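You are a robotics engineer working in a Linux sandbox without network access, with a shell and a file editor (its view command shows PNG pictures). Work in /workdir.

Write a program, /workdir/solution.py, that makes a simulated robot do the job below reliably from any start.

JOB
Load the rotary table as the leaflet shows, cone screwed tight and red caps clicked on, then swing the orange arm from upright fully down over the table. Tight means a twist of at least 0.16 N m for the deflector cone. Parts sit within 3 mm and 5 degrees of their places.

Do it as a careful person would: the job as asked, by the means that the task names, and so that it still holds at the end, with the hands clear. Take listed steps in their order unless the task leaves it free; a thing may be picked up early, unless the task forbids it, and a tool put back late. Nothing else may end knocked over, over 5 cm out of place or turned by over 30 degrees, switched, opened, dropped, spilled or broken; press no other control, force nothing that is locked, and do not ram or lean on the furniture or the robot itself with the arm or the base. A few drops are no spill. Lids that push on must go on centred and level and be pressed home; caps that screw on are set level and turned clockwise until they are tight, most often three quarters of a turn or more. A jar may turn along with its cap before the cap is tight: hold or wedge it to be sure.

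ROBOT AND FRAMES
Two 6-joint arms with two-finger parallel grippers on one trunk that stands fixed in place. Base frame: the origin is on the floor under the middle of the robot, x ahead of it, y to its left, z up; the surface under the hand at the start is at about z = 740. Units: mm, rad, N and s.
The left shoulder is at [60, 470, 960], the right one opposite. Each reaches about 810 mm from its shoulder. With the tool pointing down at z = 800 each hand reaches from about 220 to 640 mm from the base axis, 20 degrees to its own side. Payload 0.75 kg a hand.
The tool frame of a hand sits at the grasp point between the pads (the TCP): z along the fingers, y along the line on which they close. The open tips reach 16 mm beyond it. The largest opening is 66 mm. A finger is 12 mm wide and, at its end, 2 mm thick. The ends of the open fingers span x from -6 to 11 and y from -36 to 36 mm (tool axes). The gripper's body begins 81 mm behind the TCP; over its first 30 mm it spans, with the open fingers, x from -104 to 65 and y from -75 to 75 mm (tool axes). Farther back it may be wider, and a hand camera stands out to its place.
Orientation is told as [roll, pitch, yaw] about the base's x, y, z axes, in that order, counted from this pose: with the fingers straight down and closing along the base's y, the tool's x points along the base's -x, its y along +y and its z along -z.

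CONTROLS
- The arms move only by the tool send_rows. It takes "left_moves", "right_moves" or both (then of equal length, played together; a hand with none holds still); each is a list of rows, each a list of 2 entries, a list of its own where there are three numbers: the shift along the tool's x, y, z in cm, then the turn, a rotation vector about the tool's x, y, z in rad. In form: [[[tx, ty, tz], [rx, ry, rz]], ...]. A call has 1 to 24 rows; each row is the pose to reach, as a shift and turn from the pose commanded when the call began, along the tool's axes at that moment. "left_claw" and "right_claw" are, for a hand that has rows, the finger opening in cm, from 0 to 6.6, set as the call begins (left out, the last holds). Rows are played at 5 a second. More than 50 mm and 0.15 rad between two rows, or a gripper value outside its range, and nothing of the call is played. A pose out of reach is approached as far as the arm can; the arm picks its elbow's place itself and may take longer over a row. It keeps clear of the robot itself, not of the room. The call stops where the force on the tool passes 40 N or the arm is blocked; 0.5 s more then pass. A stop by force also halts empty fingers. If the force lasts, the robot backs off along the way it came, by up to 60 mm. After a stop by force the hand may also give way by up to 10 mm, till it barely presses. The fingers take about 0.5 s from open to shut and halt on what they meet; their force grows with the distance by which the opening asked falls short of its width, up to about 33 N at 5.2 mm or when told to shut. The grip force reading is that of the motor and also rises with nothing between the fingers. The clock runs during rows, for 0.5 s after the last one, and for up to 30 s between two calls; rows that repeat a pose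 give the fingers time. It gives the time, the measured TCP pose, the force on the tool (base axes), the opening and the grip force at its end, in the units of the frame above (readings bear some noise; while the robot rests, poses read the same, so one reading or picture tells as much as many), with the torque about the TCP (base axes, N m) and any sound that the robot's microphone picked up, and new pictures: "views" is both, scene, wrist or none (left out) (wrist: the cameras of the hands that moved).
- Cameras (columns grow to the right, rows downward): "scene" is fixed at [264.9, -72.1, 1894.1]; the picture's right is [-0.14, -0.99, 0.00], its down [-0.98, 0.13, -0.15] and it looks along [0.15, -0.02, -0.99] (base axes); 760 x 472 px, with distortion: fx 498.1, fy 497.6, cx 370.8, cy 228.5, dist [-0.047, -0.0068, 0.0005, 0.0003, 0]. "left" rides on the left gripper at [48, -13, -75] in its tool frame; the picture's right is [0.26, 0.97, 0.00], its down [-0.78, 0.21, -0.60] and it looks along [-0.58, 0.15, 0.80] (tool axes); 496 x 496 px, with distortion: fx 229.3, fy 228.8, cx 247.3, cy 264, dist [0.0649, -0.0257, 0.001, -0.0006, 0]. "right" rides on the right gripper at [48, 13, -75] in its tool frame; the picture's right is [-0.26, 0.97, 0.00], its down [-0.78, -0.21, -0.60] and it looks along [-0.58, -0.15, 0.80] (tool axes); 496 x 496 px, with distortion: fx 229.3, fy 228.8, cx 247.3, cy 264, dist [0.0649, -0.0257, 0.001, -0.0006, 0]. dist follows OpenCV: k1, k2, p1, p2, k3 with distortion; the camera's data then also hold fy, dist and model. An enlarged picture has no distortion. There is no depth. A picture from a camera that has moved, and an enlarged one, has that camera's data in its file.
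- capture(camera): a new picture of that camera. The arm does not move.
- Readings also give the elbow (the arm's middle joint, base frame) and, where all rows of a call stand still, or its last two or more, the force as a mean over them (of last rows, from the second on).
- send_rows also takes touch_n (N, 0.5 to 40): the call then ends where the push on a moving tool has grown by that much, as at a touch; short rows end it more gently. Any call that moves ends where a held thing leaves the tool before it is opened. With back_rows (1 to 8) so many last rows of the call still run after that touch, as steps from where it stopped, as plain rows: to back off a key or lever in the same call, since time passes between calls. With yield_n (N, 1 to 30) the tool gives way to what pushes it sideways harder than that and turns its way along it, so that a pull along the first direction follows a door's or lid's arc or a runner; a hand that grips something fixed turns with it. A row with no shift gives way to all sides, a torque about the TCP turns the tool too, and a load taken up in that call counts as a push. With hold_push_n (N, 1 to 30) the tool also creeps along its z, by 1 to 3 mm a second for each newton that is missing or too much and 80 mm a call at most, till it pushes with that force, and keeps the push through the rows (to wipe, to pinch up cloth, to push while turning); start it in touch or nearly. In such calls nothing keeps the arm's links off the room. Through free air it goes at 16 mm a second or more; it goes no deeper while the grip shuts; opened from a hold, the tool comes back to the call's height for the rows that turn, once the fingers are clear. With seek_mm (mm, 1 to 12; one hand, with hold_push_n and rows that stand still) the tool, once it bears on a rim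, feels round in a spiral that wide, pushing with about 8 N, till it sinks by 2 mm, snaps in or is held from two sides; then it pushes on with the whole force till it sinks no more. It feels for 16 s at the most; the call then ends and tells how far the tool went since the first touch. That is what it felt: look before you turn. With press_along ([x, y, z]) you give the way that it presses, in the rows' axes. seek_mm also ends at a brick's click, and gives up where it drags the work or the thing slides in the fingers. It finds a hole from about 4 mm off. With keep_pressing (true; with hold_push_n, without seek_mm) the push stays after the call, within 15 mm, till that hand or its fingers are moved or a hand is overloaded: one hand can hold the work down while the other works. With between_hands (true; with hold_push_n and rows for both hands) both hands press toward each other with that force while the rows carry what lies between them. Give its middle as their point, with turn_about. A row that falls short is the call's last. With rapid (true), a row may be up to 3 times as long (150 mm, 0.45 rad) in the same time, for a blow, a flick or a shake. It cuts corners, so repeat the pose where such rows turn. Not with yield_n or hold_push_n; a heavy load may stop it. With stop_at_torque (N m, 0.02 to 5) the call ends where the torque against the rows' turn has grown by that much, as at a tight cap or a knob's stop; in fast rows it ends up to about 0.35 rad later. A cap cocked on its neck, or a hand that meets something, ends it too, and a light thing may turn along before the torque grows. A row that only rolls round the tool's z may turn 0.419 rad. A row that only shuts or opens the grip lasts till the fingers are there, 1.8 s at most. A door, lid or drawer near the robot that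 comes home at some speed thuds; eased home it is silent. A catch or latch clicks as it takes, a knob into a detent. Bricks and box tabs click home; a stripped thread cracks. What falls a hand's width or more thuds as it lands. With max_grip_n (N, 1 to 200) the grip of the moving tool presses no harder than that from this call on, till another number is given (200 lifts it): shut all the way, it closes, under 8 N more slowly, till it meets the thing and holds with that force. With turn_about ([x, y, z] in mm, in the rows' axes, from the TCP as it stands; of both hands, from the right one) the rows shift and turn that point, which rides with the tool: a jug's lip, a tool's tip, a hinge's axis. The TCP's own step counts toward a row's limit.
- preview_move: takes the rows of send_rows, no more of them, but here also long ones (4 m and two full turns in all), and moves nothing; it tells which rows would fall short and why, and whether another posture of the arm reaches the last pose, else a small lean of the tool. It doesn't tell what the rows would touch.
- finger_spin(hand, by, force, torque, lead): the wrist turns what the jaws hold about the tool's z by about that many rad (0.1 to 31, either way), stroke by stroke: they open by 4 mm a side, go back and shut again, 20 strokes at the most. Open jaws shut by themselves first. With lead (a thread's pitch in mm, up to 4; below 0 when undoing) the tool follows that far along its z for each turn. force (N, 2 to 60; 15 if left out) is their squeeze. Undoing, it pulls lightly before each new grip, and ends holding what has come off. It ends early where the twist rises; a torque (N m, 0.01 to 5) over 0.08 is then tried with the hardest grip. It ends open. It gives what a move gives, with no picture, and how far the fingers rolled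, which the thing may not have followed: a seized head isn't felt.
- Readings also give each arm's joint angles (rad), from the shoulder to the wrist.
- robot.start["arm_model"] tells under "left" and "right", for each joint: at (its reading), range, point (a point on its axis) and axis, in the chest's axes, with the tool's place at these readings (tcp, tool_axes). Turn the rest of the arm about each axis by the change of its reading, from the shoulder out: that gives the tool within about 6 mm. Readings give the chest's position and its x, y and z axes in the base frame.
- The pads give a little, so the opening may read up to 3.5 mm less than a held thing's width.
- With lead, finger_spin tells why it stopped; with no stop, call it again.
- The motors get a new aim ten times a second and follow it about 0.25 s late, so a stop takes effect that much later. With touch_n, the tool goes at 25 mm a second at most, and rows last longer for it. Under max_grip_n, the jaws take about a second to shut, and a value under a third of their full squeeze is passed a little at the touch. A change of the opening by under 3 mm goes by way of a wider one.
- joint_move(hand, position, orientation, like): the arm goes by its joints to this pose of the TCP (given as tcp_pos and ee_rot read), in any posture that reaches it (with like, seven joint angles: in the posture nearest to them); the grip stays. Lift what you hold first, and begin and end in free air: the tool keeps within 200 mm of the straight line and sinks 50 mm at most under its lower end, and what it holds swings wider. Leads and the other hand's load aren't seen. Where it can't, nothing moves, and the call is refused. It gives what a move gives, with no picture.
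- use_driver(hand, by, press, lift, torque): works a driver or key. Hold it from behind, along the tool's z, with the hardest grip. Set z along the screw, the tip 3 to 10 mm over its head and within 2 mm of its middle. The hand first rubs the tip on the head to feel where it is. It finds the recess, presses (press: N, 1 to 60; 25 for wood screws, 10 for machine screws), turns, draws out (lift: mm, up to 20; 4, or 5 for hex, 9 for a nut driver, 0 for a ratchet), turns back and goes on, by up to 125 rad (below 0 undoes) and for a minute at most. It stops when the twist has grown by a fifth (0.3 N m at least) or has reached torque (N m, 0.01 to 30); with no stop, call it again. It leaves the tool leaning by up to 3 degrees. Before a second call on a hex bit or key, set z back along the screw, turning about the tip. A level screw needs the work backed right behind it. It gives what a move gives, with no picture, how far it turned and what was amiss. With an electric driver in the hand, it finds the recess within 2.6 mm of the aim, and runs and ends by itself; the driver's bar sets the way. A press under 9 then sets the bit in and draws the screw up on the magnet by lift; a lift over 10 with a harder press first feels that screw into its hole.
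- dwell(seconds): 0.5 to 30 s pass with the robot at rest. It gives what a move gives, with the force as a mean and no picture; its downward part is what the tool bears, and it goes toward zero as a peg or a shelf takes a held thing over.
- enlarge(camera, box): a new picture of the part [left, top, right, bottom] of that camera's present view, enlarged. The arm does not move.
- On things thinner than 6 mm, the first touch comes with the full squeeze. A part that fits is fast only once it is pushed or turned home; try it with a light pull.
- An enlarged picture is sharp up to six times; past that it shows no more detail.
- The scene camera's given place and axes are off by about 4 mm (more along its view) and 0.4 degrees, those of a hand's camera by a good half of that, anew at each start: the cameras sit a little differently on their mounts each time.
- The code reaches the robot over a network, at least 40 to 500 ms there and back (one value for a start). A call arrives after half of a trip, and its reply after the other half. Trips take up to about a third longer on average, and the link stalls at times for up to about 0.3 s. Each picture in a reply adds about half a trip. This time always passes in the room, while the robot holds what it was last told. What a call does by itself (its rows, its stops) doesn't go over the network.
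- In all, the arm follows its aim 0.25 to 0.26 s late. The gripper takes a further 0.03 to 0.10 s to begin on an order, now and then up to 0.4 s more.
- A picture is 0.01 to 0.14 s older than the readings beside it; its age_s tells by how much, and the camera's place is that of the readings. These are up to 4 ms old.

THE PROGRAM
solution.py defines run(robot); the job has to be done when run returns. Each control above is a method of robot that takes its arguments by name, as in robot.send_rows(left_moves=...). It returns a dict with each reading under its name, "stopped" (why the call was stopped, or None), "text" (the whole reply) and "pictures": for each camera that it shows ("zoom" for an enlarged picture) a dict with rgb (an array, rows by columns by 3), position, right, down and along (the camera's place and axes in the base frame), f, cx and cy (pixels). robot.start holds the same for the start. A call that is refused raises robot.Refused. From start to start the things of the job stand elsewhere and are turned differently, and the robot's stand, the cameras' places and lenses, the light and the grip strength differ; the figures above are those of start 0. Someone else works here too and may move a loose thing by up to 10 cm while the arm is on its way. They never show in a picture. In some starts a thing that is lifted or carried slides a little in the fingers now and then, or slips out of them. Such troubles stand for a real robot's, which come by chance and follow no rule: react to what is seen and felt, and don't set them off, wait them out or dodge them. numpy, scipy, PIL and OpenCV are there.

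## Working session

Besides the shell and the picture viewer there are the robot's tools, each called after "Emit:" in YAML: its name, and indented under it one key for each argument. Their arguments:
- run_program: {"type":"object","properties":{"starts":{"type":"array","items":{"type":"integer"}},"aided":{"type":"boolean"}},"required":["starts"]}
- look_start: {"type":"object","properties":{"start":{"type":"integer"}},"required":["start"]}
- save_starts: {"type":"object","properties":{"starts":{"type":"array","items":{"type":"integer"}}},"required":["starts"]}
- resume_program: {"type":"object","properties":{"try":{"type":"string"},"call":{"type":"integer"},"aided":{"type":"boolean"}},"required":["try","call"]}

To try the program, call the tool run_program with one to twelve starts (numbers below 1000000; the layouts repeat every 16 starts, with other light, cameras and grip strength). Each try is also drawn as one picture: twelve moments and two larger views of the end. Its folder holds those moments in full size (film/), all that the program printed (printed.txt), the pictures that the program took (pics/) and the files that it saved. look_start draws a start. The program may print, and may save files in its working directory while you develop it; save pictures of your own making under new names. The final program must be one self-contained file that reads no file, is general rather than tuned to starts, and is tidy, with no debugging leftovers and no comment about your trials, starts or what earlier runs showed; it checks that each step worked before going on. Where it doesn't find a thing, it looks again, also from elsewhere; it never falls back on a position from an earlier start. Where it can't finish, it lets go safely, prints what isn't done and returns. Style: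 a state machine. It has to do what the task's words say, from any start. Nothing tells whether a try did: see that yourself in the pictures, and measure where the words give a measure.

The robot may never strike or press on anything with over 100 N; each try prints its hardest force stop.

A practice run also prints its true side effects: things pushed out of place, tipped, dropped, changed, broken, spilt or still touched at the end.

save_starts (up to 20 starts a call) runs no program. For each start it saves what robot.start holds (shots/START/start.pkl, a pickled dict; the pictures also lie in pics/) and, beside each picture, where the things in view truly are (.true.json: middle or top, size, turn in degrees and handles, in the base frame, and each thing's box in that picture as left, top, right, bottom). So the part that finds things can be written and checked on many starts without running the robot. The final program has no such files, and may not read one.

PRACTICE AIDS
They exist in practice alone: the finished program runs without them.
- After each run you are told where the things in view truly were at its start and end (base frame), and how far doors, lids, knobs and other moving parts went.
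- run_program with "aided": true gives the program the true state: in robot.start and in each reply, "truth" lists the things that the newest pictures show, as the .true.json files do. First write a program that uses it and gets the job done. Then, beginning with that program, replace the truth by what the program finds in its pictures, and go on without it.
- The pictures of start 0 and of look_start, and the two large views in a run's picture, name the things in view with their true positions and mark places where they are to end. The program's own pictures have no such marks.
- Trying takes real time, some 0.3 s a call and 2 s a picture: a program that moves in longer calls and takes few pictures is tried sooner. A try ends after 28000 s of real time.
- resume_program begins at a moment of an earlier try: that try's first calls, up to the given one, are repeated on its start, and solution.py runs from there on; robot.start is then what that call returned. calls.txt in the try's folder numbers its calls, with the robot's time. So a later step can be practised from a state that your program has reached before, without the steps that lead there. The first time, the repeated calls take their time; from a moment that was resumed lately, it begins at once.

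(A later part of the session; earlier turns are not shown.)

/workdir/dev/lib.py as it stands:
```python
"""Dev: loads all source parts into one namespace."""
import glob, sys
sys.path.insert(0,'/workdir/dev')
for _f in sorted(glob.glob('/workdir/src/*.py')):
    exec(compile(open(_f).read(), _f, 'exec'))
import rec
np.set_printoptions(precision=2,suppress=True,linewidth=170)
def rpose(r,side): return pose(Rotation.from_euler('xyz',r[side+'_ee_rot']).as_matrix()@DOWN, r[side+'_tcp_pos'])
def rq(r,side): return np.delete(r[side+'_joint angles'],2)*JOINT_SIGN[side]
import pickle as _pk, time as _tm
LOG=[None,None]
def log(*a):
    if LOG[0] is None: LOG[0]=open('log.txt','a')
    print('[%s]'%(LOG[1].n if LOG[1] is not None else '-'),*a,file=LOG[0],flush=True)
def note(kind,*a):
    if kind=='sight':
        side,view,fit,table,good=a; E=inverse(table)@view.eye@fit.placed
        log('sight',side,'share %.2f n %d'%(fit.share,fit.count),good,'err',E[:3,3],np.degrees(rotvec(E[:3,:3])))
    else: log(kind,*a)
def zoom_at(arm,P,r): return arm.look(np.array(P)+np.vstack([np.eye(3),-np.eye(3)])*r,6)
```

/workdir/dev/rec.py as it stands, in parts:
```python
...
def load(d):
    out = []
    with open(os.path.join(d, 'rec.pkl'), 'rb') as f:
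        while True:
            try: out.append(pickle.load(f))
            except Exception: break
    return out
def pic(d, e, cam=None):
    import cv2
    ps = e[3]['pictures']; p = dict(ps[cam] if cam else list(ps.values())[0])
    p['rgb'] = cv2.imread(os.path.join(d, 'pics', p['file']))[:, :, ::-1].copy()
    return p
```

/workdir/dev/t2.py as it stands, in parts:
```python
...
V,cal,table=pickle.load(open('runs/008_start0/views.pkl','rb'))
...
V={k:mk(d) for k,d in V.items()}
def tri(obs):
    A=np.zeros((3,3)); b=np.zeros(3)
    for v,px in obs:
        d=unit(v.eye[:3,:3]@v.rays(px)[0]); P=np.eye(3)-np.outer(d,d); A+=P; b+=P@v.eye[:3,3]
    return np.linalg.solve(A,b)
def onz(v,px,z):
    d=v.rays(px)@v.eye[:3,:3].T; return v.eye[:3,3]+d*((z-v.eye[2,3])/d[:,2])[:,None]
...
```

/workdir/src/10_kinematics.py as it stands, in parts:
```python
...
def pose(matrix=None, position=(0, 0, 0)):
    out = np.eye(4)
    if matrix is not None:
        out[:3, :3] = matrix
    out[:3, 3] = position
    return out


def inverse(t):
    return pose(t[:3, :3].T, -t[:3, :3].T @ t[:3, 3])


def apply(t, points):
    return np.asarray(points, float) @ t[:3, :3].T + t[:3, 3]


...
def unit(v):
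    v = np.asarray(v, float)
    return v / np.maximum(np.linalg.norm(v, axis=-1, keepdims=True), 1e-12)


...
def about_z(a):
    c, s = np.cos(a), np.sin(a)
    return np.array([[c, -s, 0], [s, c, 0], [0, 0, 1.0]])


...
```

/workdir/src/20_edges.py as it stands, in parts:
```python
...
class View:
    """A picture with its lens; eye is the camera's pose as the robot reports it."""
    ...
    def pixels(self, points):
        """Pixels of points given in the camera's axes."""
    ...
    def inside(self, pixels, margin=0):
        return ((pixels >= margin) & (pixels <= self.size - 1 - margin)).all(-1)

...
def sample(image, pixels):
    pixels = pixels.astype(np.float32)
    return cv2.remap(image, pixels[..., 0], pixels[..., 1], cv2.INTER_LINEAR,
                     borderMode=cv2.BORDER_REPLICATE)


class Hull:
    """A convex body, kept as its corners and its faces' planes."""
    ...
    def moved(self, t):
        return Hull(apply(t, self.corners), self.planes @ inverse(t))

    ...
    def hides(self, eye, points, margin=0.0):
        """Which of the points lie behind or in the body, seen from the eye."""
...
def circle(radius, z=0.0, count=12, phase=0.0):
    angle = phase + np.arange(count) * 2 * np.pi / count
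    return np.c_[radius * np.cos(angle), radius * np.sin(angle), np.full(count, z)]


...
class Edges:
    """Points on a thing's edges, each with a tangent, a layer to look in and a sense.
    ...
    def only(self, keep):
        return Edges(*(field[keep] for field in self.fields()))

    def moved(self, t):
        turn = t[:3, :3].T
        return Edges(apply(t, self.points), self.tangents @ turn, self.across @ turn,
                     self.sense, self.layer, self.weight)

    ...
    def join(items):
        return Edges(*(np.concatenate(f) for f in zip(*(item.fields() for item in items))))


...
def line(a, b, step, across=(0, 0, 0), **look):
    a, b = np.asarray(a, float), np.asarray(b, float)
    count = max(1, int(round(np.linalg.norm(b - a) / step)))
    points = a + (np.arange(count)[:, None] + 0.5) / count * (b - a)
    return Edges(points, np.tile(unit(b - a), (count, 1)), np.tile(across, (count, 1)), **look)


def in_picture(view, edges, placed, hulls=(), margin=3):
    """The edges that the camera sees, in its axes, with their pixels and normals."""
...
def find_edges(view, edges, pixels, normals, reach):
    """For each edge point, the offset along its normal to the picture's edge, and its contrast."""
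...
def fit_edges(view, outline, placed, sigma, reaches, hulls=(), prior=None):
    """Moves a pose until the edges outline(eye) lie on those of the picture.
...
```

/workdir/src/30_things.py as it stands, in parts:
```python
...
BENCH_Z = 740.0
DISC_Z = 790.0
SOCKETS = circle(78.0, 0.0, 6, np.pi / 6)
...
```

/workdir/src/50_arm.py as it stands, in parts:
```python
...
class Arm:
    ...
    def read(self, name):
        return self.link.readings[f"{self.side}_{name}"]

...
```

View /workdir/view/a.png

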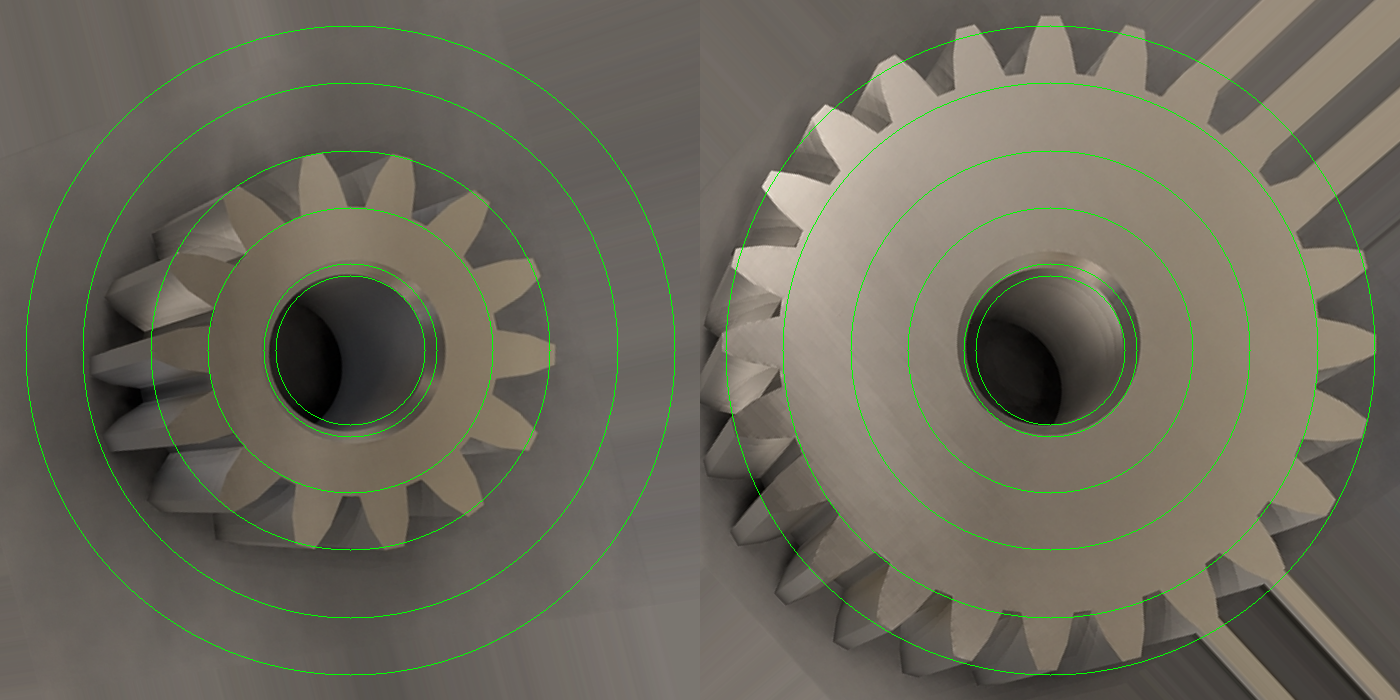

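```bash
cd /workdir && cat > src/35_parts.py <<'E'
# ---------------------------------------------------------------- the loose parts
# A part's frame sits in the middle of its foot, with z up its axis.


class Turned:
    """A part that is round about its axis, made of convex pieces given as (radius, height) corners."""

    phases = (0.0,)

    def __init__(self, name, pieces, rims, layer="tone", sense=0):
        self.name, self.pieces, self.rims = name, pieces, rims
        self.look = dict(layer=layer, sense=sense)
        self.solids = [Hull(np.vstack([circle(r, z, 24) for r, z in piece])) for piece in pieces]
        self.profile = np.vstack(pieces)
        self.radius, self.height = self.profile.max(0)
        self.middle = np.array([0, 0, self.height / 2])
        self.hull = Hull(np.vstack([circle(r * 1.03, z) for r, z in self.profile]))
        self.cloud = np.vstack([circle(r, z, max(8, int(r * 1.5))) for piece in pieces
                                for a, b in zip(piece, piece[1:])
                                for r, z in np.linspace(a, b, int(abs(b[1] - a[1]) / 5) + 2)])

    def outline(self, eye, step=1.0):
        """The edges seen from the eye: the rims, and the sides where they turn away."""
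        edges = [rim(r, z, step, weight=weight) for r, z, weight in self.rims]
        bearing, distance = np.arctan2(eye[1], eye[0]), max(np.hypot(eye[0], eye[1]), 1e-6)
        for piece in self.pieces:
            for (r0, z0), (r1, z1) in zip(piece, piece[1:]):
                cosine = (r0 + (eye[2] - z0) * (r1 - r0) / max(z1 - z0, 1e-6)) / distance
                if z1 - z0 > 3 and abs(cosine) < 1:
                    for angle in bearing + np.arccos(cosine) * np.array([-1, 1]):
                        out = np.array([np.cos(angle), np.sin(angle), 0])
                        edges.append(line(r0 * out + z0 * UP, r1 * out + z1 * UP, step, out, **self.look))
        edges = Edges.join(edges)
        return edges.only(~np.any([solid.hides(eye, edges.points, -0.25) for solid in self.solids], axis=0))


class Gear(Turned):
    """A spur gear of module 2."""

    BORE, THICKNESS = 6.3, 16.0

    def __init__(self, name, teeth):
        tip = teeth + 2.0
        super().__init__(name, [[(tip, 0), (tip, self.THICKNESS)]], [])
        self.phases = np.arange(4) * np.pi / 2 / teeth
        flank = np.array([(teeth - 2.5, 1.72), (teeth - 0.8, 1.7), (teeth + 0.6, 1.33), (tip, 0.68)])
        corners = np.vstack([flank * [1, -1], flank[::-1]])
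        tooth = np.c_[np.sqrt(corners[:, 0] ** 2 - corners[:, 1] ** 2), corners[:, 1], np.zeros(8)]
        turns = [pose(about_z(2 * np.pi * k / teeth)) for k in range(teeth)]
        face = Edges.join([line(a, b, 2.0, weight=0.6) for a, b in zip(tooth, tooth[1:])])
        ridge = Edges.join([line(p, p + self.THICKNESS * UP, 4.0, weight=0.5) for p in tooth[3:5]]
                           + [line(a, b, 2.0, weight=0.5) for a, b in zip(tooth[2:5], tooth[3:6])])
        self.face = Edges.join([face.moved(t) for t in turns]).moved(pose(None, self.THICKNESS * UP))
        self.ridges = Edges.join([ridge.moved(t) for t in turns])

    def outline(self, eye, step=1.0):
        if eye[2] < self.THICKNESS / 2:
            flip = pose(DOWN * [-1, -1, 1], self.THICKNESS * UP)
            return self.outline(apply(flip, eye) + 1e-6 * UP, step).moved(flip)
        flat = (eye - self.ridges.points) * [1, 1, 0]
        facing = (unit(flat) * unit(self.ridges.points * [1, 1, 0])).sum(1) > 0.3
        facing &= np.linalg.norm(flat, axis=1) > 0.15 * eye[2]
        return Edges.join([self.face, self.ridges.only(facing), rim(self.BORE + 1, self.THICKNESS, step),
                           rim(self.BORE, self.THICKNESS - 1, step)])


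def make_arbor(p):
    stub, foot, low, high, flange, post, top, bevel = p
    return Turned("arbor", [[(stub - foot, 0), (stub, foot), (stub, low)], [(flange, low), (flange, high)],
                            [(post, high), (post, top - bevel), (post - bevel, top)]],
                  [(stub, foot, 1), (flange, low, 1), (flange, high, 1), (post, high, 0.5), (post, top - bevel, 1), (post - bevel, top, 1)])
def make_cap(p):
    r, top, bevel, groove, foot = p
    return Turned("cap", [[(r - foot, 0), (r, foot), (r, top - bevel), (r - bevel, top)]], [(r, foot, 1), (r, groove, .5), (r, top - bevel, 1), (r - bevel, top, 1)], "red", -1)
def make_cone(p):
    r, h, r1, top = p
    return Turned("cone", [[(r, 0), (r, h), (r1, h + 0.5), (1.5, top)]], [(r, 0, 1), (r, h, 1)])
E
cat > dev/t3.py <<'E'
from t2 import *
s0,s1,l0,l1,c0,c1,cap,a0,a1=[V[k] for k in list(V)[:9]]
def draw(v,shape,placed,hulls=()):
    im=np.ascontiguousarray(v.rgb.astype(np.uint8)[:,:,::-1])
    e,px,n=in_picture(v,shape.outline(inverse(placed)[:3,3]),placed,hulls)
    for p in px: cv2.circle(im,(int(p[0]*16),int(p[1]*16)),12,(0,255,0),-1,cv2.LINE_AA,4)
    return im
def fitp(make,p,views,P,free,sig):
    p=np.array(p,float); offs=[np.array(P,float) for v in views]
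    for reach in (30,20,14,10,7,5,4,3,3,2,2):
        rows=[];rhs=[];W=[]
        n=len(p)+3*len(views)
        for i,v in enumerate(views):
            T=inverse(v.eye)@pose(None,offs[i]); sh=make(p); e,px,nn=in_picture(v,sh.outline(inverse(T)[:3,3],0.5),T)
            off,c=find_edges(v,e,px,nn,reach); J=np.zeros((len(px),n))
            for k in free:
                if reach>10: continue
                q=p.copy(); q[k]+=0.1; e2,px2,n2=in_picture(v,make(q).outline(inverse(T)[:3,3],0.1),T)
                d,j=cKDTree(np.c_[e2.points,e2.tangents*.5]).query(np.c_[e.points,e.tangents*.5]); J[:,k]=np.where(d<.5,((px2[j]-px)*nn).sum(1)/0.1,0)
            for k in range(3): J[:,len(p)+3*i+k]=((v.pixels(e.points+0.01*T[:3,k])-px)*nn).sum(1)/.01
            rows.append(J);rhs.append(off);W.append(c**2/(c**2+1)*e.weight)
        J=np.vstack(rows);r=np.concatenate(rhs);w0=np.concatenate(W); H=np.eye(n)*0.3; g=np.zeros(n)
        for i in range(len(views)):
            k=len(p)+3*i+2; H[k,k]+=sig; g[k]+=sig*(P[2]-offs[i][2])
        if len(views)==2:
            for k in range(3):
                a,b=len(p)+k,len(p)+3+k; s=30; H[a,a]+=s;H[b,b]+=s;H[a,b]-=s;H[b,a]-=s; d=offs[1][k]-offs[0][k]; g[a]+=s*d; g[b]-=s*d
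        x=np.zeros(n)
        for it in range(4):
            w=w0/(1+((r-J@x)/max(.7,.3*reach))**2)**2; x=np.linalg.solve(J.T@(J*w[:,None])+H,J.T@(w*r)+g)
        p+=x[:len(p)]
        for i in range(len(views)): offs[i]+=x[len(p)+3*i:len(p)+3*i+3]
    print(sh.name,p,offs)
    return [draw(v,make(p),inverse(v.eye)@pose(None,o)) for v,o in zip(views,offs)]
if __name__=='__main__':
    ims=fitp(make_arbor,[5,1,16,24,11,6,57,1],[a0,a1],[327.4,-16,741.3],range(8),1)
    P=onz(cap,(292,325),762)[0]; ims+=fitp(make_cap,[10.5,21,1.5,16,1],[cap],[P[0],P[1],741.3],range(5),1000)
    P=tri([(c0,(205,385)),(c1,(240,390))]); print(P); ims+=fitp(make_cone,[15,15,14.3,36],[c0,c1],[P[0],P[1],741.3],range(4),30)
    for vs,g,c in (((s0,s1),Gear('s',14),[348.3,-509.9,741.5]),((l0,l1),Gear('l',24),[344.7,-355.3,741])):
        for v in vs:
            f=max([fit_edges(v,g.outline,inverse(v.eye)@pose(about_z(ph),c),[5,5,5,.05,.05,.2],(10,7,4,3,2,2)) for ph in g.phases],key=lambda f:f.share)
            T=v.eye@f.placed; print(g.name,f.share,T[:3,3],np.degrees(T[:2,2])); ims.append(draw(v,g,f.placed))
    cv2.imwrite('view/a.png',np.vstack([np.hstack(ims[i:i+3]) for i in (0,3,6)]))
E
PYTHONPATH=dev python3 dev/t3.py
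```

```text
Traceback (most recent call last):
  File "/workdir/dev/t3.py", line 1, in <module>
    from t2 import *
  File "/workdir/dev/t2.py", line 2, in <module>
    from lib import *
  File "/workdir/dev/lib.py", line 5, in <module>
    exec(compile(open(_f).read(), _f, 'exec'))
    ~~~~^^^^^^^^^^^^^^^^^^^^^^^^^^^^^^^^^^^^^^
  File "/workdir/src/00_head.py", line 3, in <module>
    import cv2
ModuleNotFoundError: No module named 'cv2'
```

View /workdir/view/a.png

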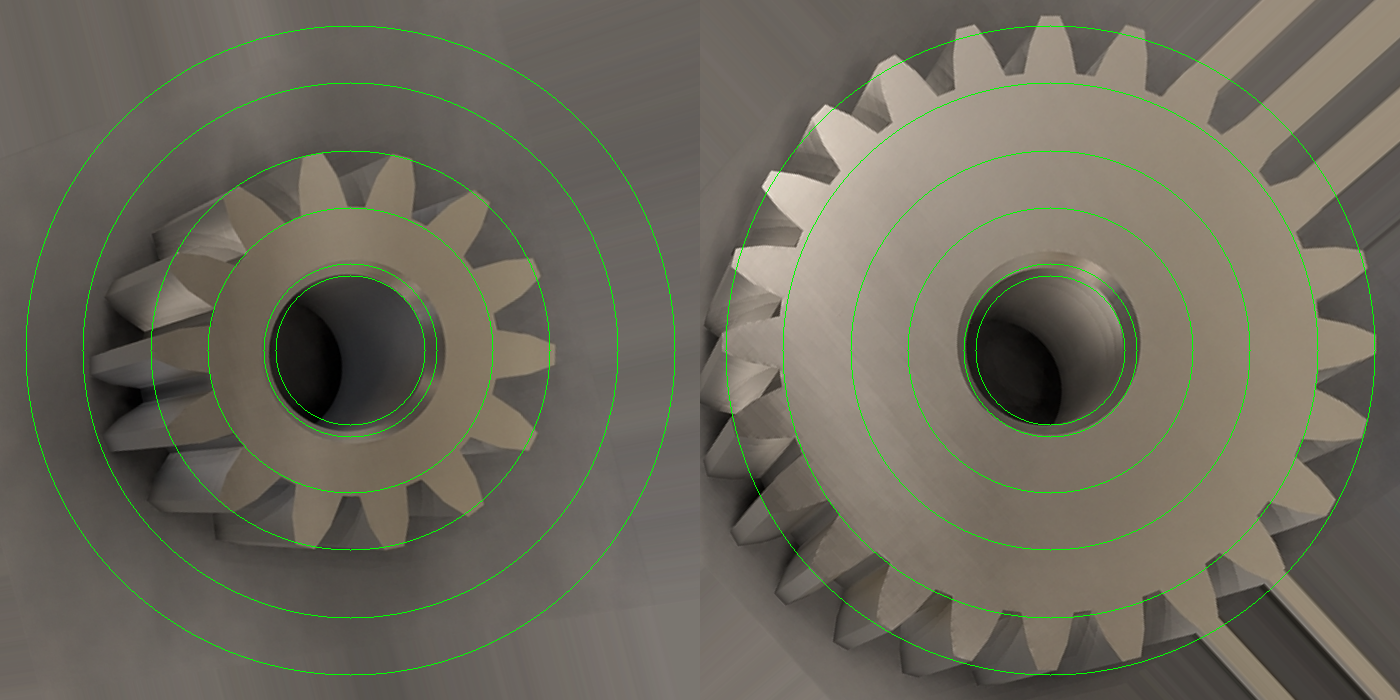

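```bash
cd /workdir && python3 dev/t3.py
```

```text
arbor [ 4.94  1.47 17.56 25.56 10.98  6.   57.57  1.2 ] [array([327.02, -16.11, 741.18]), array([327.33, -16.2 , 741.13])]
cap [10.5  20.85  1.85 15.91  0.38] [array([531.99, -16.53, 741.3 ])]
[ 760.17 -333.78  758.01]
cone [15.85 16.77 16.91 35.83] [array([ 760.69, -333.61,  741.31]), array([ 761.07, -334.07,  741.72])]
s 0.6391745431060755 [ 348.25 -509.82  742.22] [-0.07  0.25]
s 0.6436436509324024 [ 348.07 -510.11  741.85] [-0.13  0.36]
l 0.6567305450973231 [ 344.31 -355.71  741.83] [-0.06  0.18]
l 0.68633066759622 [ 344.11 -354.46  741.63] [-0.23 -0.09]
```

View /workdir/view/a.png

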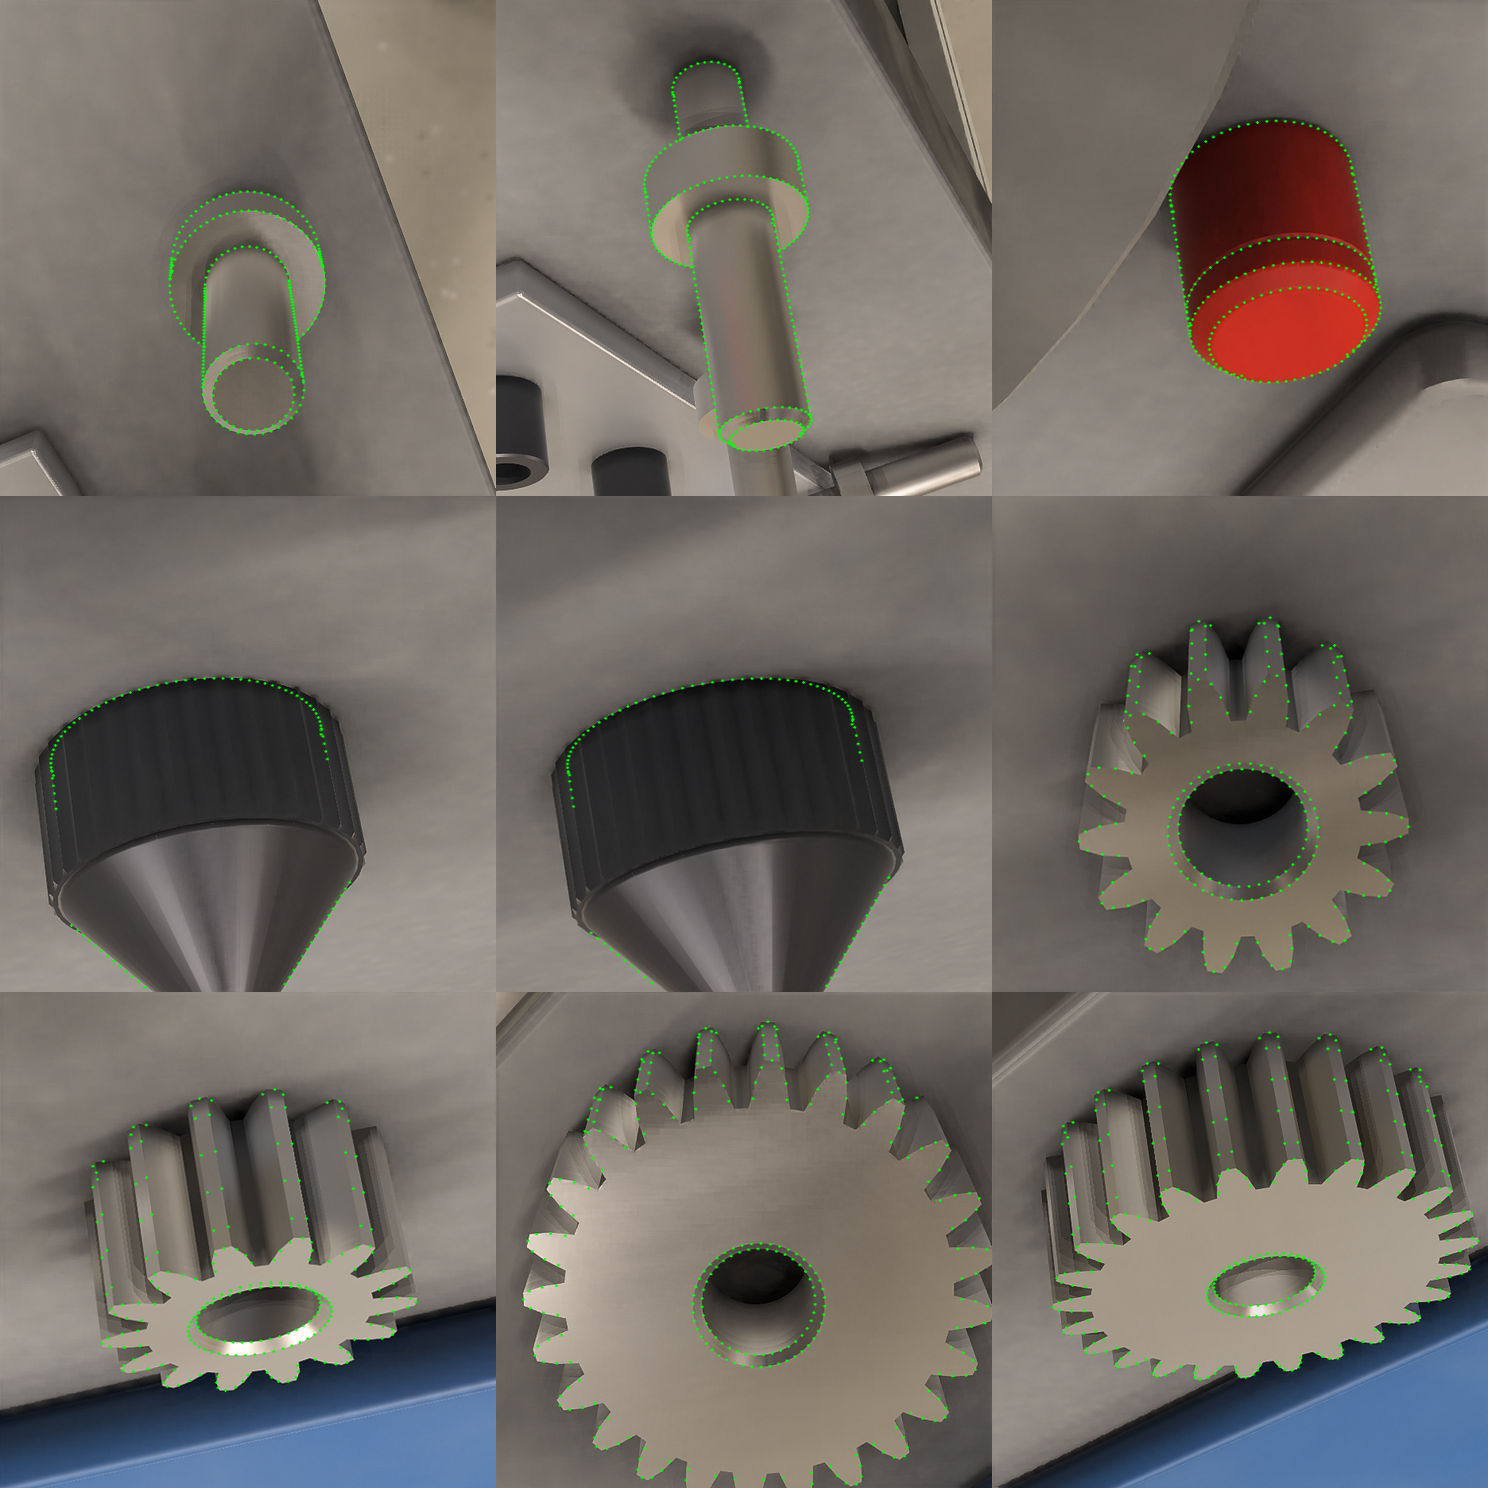

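```bash
cd /workdir && cat > dev/t4.py <<'E'
from t3 import *
def make_cone(p):
    r, h, r1, top = p
    return Turned("cone", [[(r, 0), (r, h)],[(r1, h+.3), (1.5, top)]], [(r, 0, 1), (r1, h+.3, 1)])
ims=fitp(make_arbor,[5,1,17,25,11,6,57,1.2],[a0,a1],[327.4,-16,741.9],range(8),100)
P=onz(cap,(292,325),762)[0]; ims+=fitp(make_cap,[10.5,20.2,1.8,15.3,.5],[cap],[P[0],P[1],741.9],range(5),1000)
ims=fitp(make_cone,[17.4,16,16.5,36],[c0,c1],[762.5,-333.8,741.9],range(4),30)
v=V['fing',66]; im=cv2.resize(v.rgb[330:390,360:420,::-1].astype(np.uint8),(496,496),interpolation=cv2.INTER_CUBIC)
C=make_cone([17.4,16,16.5,36]); T=inverse(v.eye)@pose(None,[762.5,-333.8,741.9])
e,px,n=in_picture(v,C.outline(inverse(T)[:3,3],2),T)
for p in (px-[360,330]+.5)*496/60: cv2.circle(im,(int(p[0]),int(p[1])),1,(0,255,0),-1)
cv2.imwrite('view/a.png',np.hstack(ims+[im]))
E
python3 dev/t4.py
```

```text
arbor [ 4.94  0.68 16.78 24.78 10.99  6.   56.8   1.2 ] [array([327.03, -16.09, 741.91]), array([327.34, -16.17, 741.89])]
cap [10.51 20.18  1.85 15.23 -0.3 ] [array([532.07, -16.47, 741.9 ])]
cone [18.12 16.21 16.93 33.99] [array([ 761.91, -333.46,  742.02]), array([ 762.11, -334.21,  742.44])]
```

View /workdir/view/a.png

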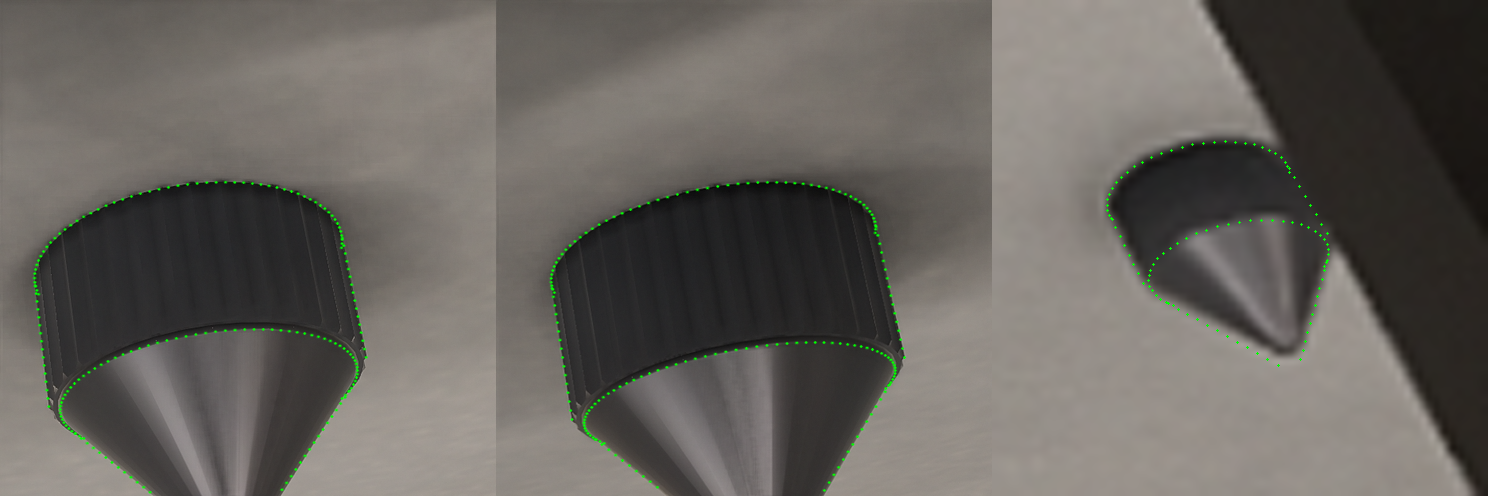

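```bash
cd /workdir && python3 - <<'E'
s=open('src/35_parts.py').read()
s=s[:s.index('def make_arbor')]+'''ARBOR = Turned("arbor", [[(4.1, 0), (4.95, 0.8), (4.95, 17)], [(11, 17), (11, 25)], [(6, 25), (6, 55.8), (4.8, 57)]],
               [(4.95, 0.8, 1), (11, 17, 1), (11, 25, 1), (6, 25, 0.5), (6, 55.8, 1), (4.8, 57, 1)])
CAP = Turned("cap", [[(10.5, 0), (10.5, 18.2), (8.7, 20)]],
             [(10.5, 0, 1), (10.5, 15.1, 0.5), (10.5, 18.2, 1), (8.7, 20, 1)], "red", -1)
CONE = Turned("cone", [[(18, 0), (18, 16)], [(17, 16.3), (1.5, 34)]], [(18, 0, 1), (17, 16.3, 1)], sense=1)
SMALL_GEAR, LARGE_GEAR = Gear("small gear", 14), Gear("large gear", 24)
'''
open('src/35_parts.py','w').write(s)
s=open('src/30_things.py').read().replace('DISC_Z = 790.0','DISC_Z = 788.0'); open('src/30_things.py','w').write(s)
E
cat > dev/t5.py <<'E'
import sys; sys.path.insert(0,'/workdir/dev')
from lib import *
def tiles(d):
    R=rec.load(d); return [View(rec.pic(d,e)) for e in R if e[1]=='enlarge' and e[2]['camera']=='scene']
def ortho(views,x=(220,860),y=(-900,450),z=740,s=1.0):
    X,Y=np.meshgrid(np.arange(x[1],x[0],-s),np.arange(y[1],y[0],-s),indexing='ij'); P=np.stack([X,Y,0*X+z],-1); out=np.zeros(X.shape+(3,),np.uint8)
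    for v in views:
        px=v.pixels(apply(inverse(v.eye),P)); m=v.inside(px); out[m]=sample(v.rgb,px)[m][:,::-1]
    return out
if __name__=='__main__':
    ims=[]
    for d in ('runs/004_start0','runs/004_start1','runs/004_start4'):
        T=tiles(d); print(len(T),T[0].focal,T[0].eye[:3,3]); ims.append(ortho(T))
    cv2.imwrite('view/a.png',np.vstack(ims))
E
python3 dev/t5.py
```

```text
6 [1469.4 1469.4] [ 264.9  -72.1 1894.1]
6 [1848.1 1848.1] [ -27.7  637.2 1877.7]
6 [1861.2 1861.2] [ -153.  -1290.   1619.6]
```

View /workdir/view/a.png

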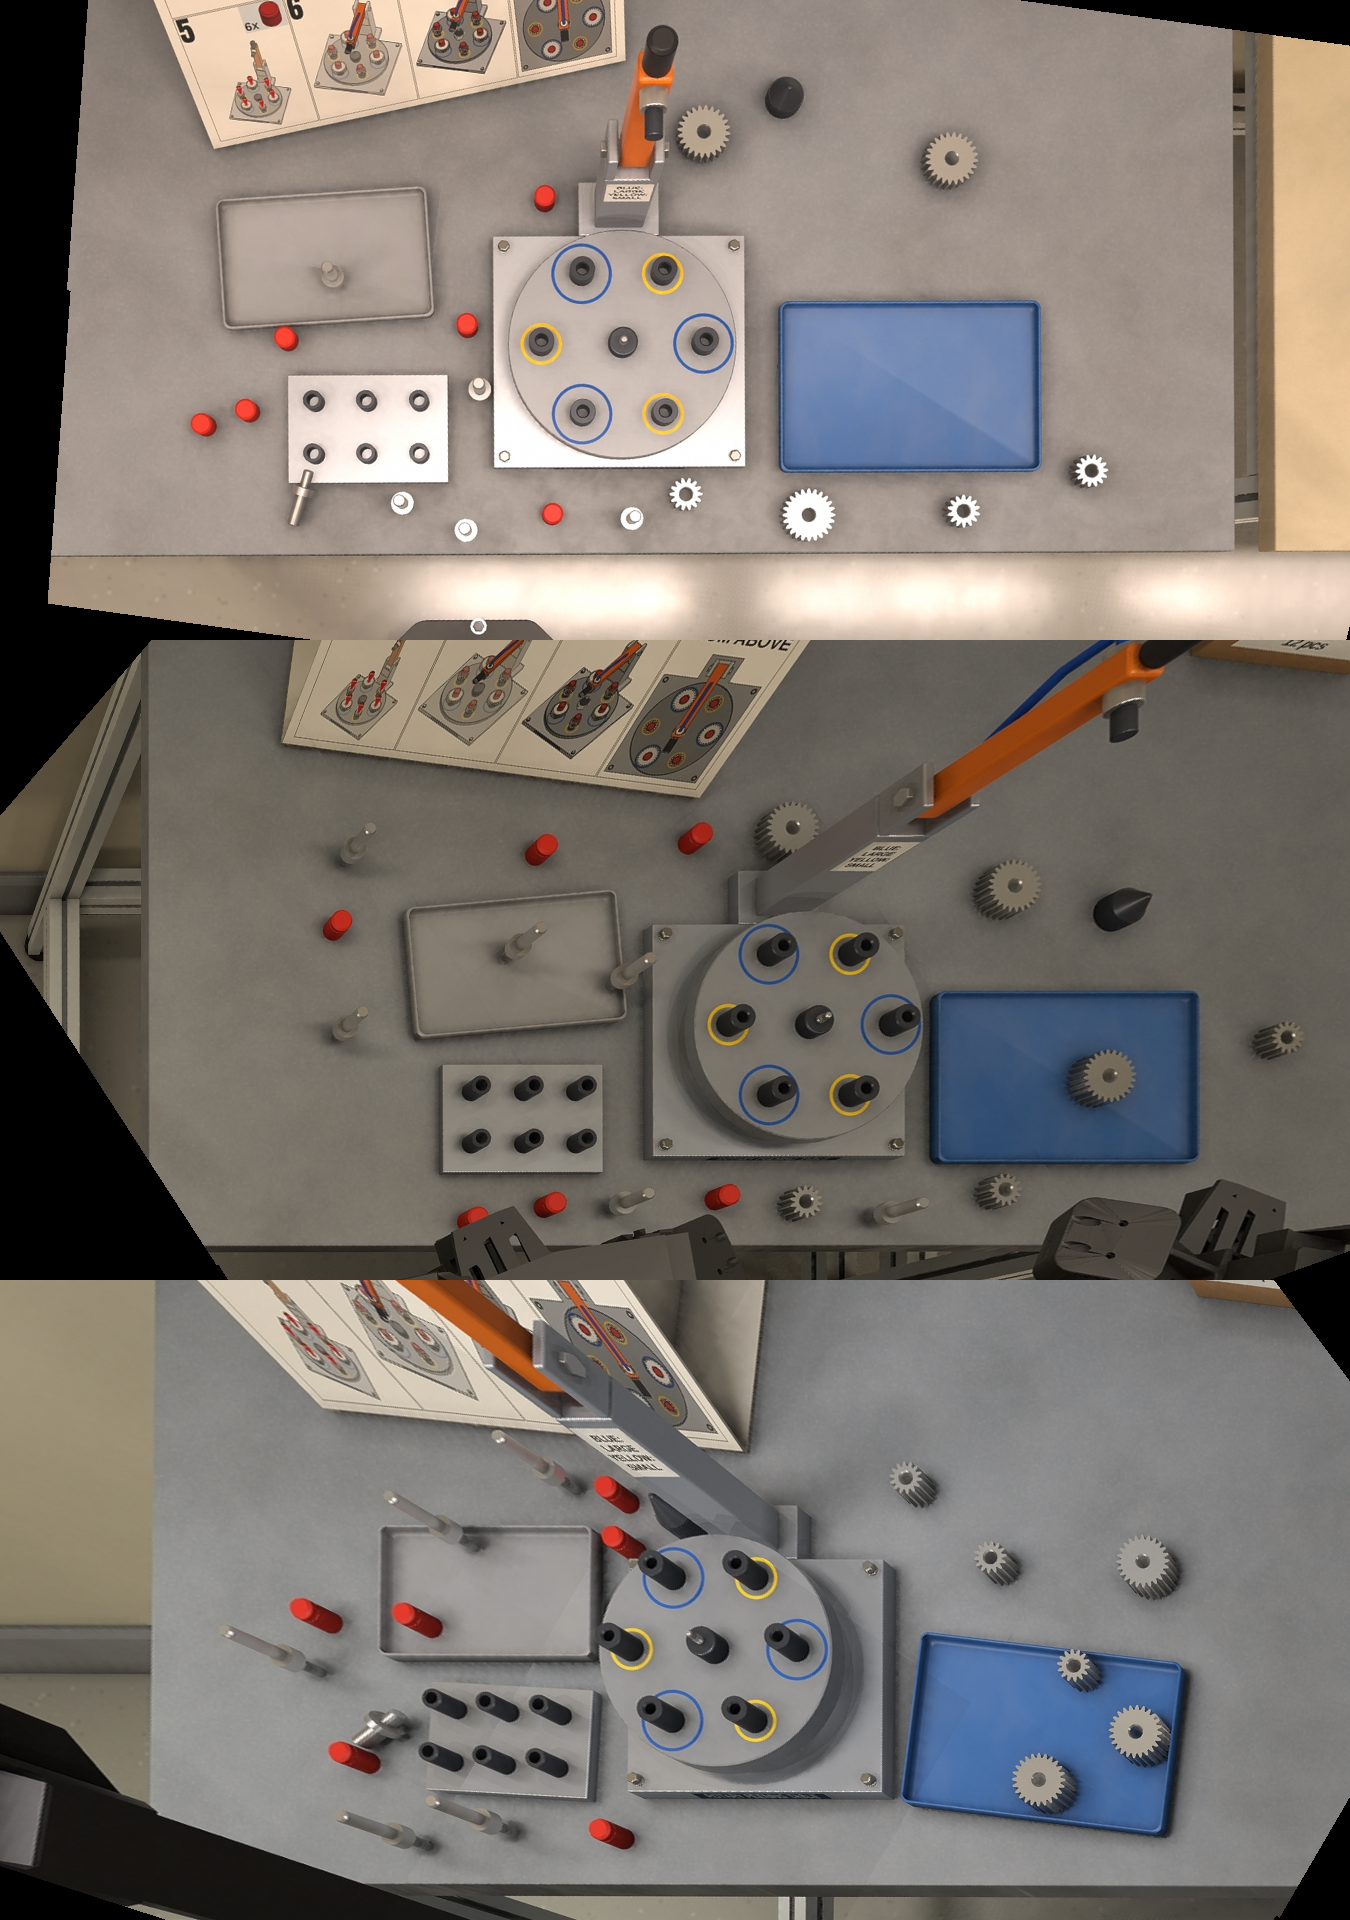

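```bash
cd /workdir && cat > dev/t6.py <<'E'
from t5 import *
import geo
for s in range(16):
    pass
T=tiles('runs/004_start4'); 
a=ortho(T,(300,660),(-20,200),740,.5)
b=ortho(T,(270,540),(-760,-400),740,.5)
c=ortho(T,(300,660),(-220,-20),740,.5)
b=np.vstack([b,np.zeros((a.shape[0]-b.shape[0],b.shape[1],3),np.uint8)])
cv2.imwrite('view/a.png',np.hstack([a,c,b])); print(a.shape,c.shape,b.shape)
ims=[cv2.imread(f'shots/{s}/pics/000_scene.png') for s in (1,4,15,7)]
print([i.shape for i in ims])
cv2.imwrite('view/b.png',np.vstack([np.hstack(ims[:2]),np.hstack(ims[2:])]))
E
python3 dev/t6.py
```

```text
(720, 440, 3) (720, 400, 3) (720, 720, 3)
[(472, 760, 3), (472, 760, 3), (472, 760, 3), (472, 760, 3)]
```

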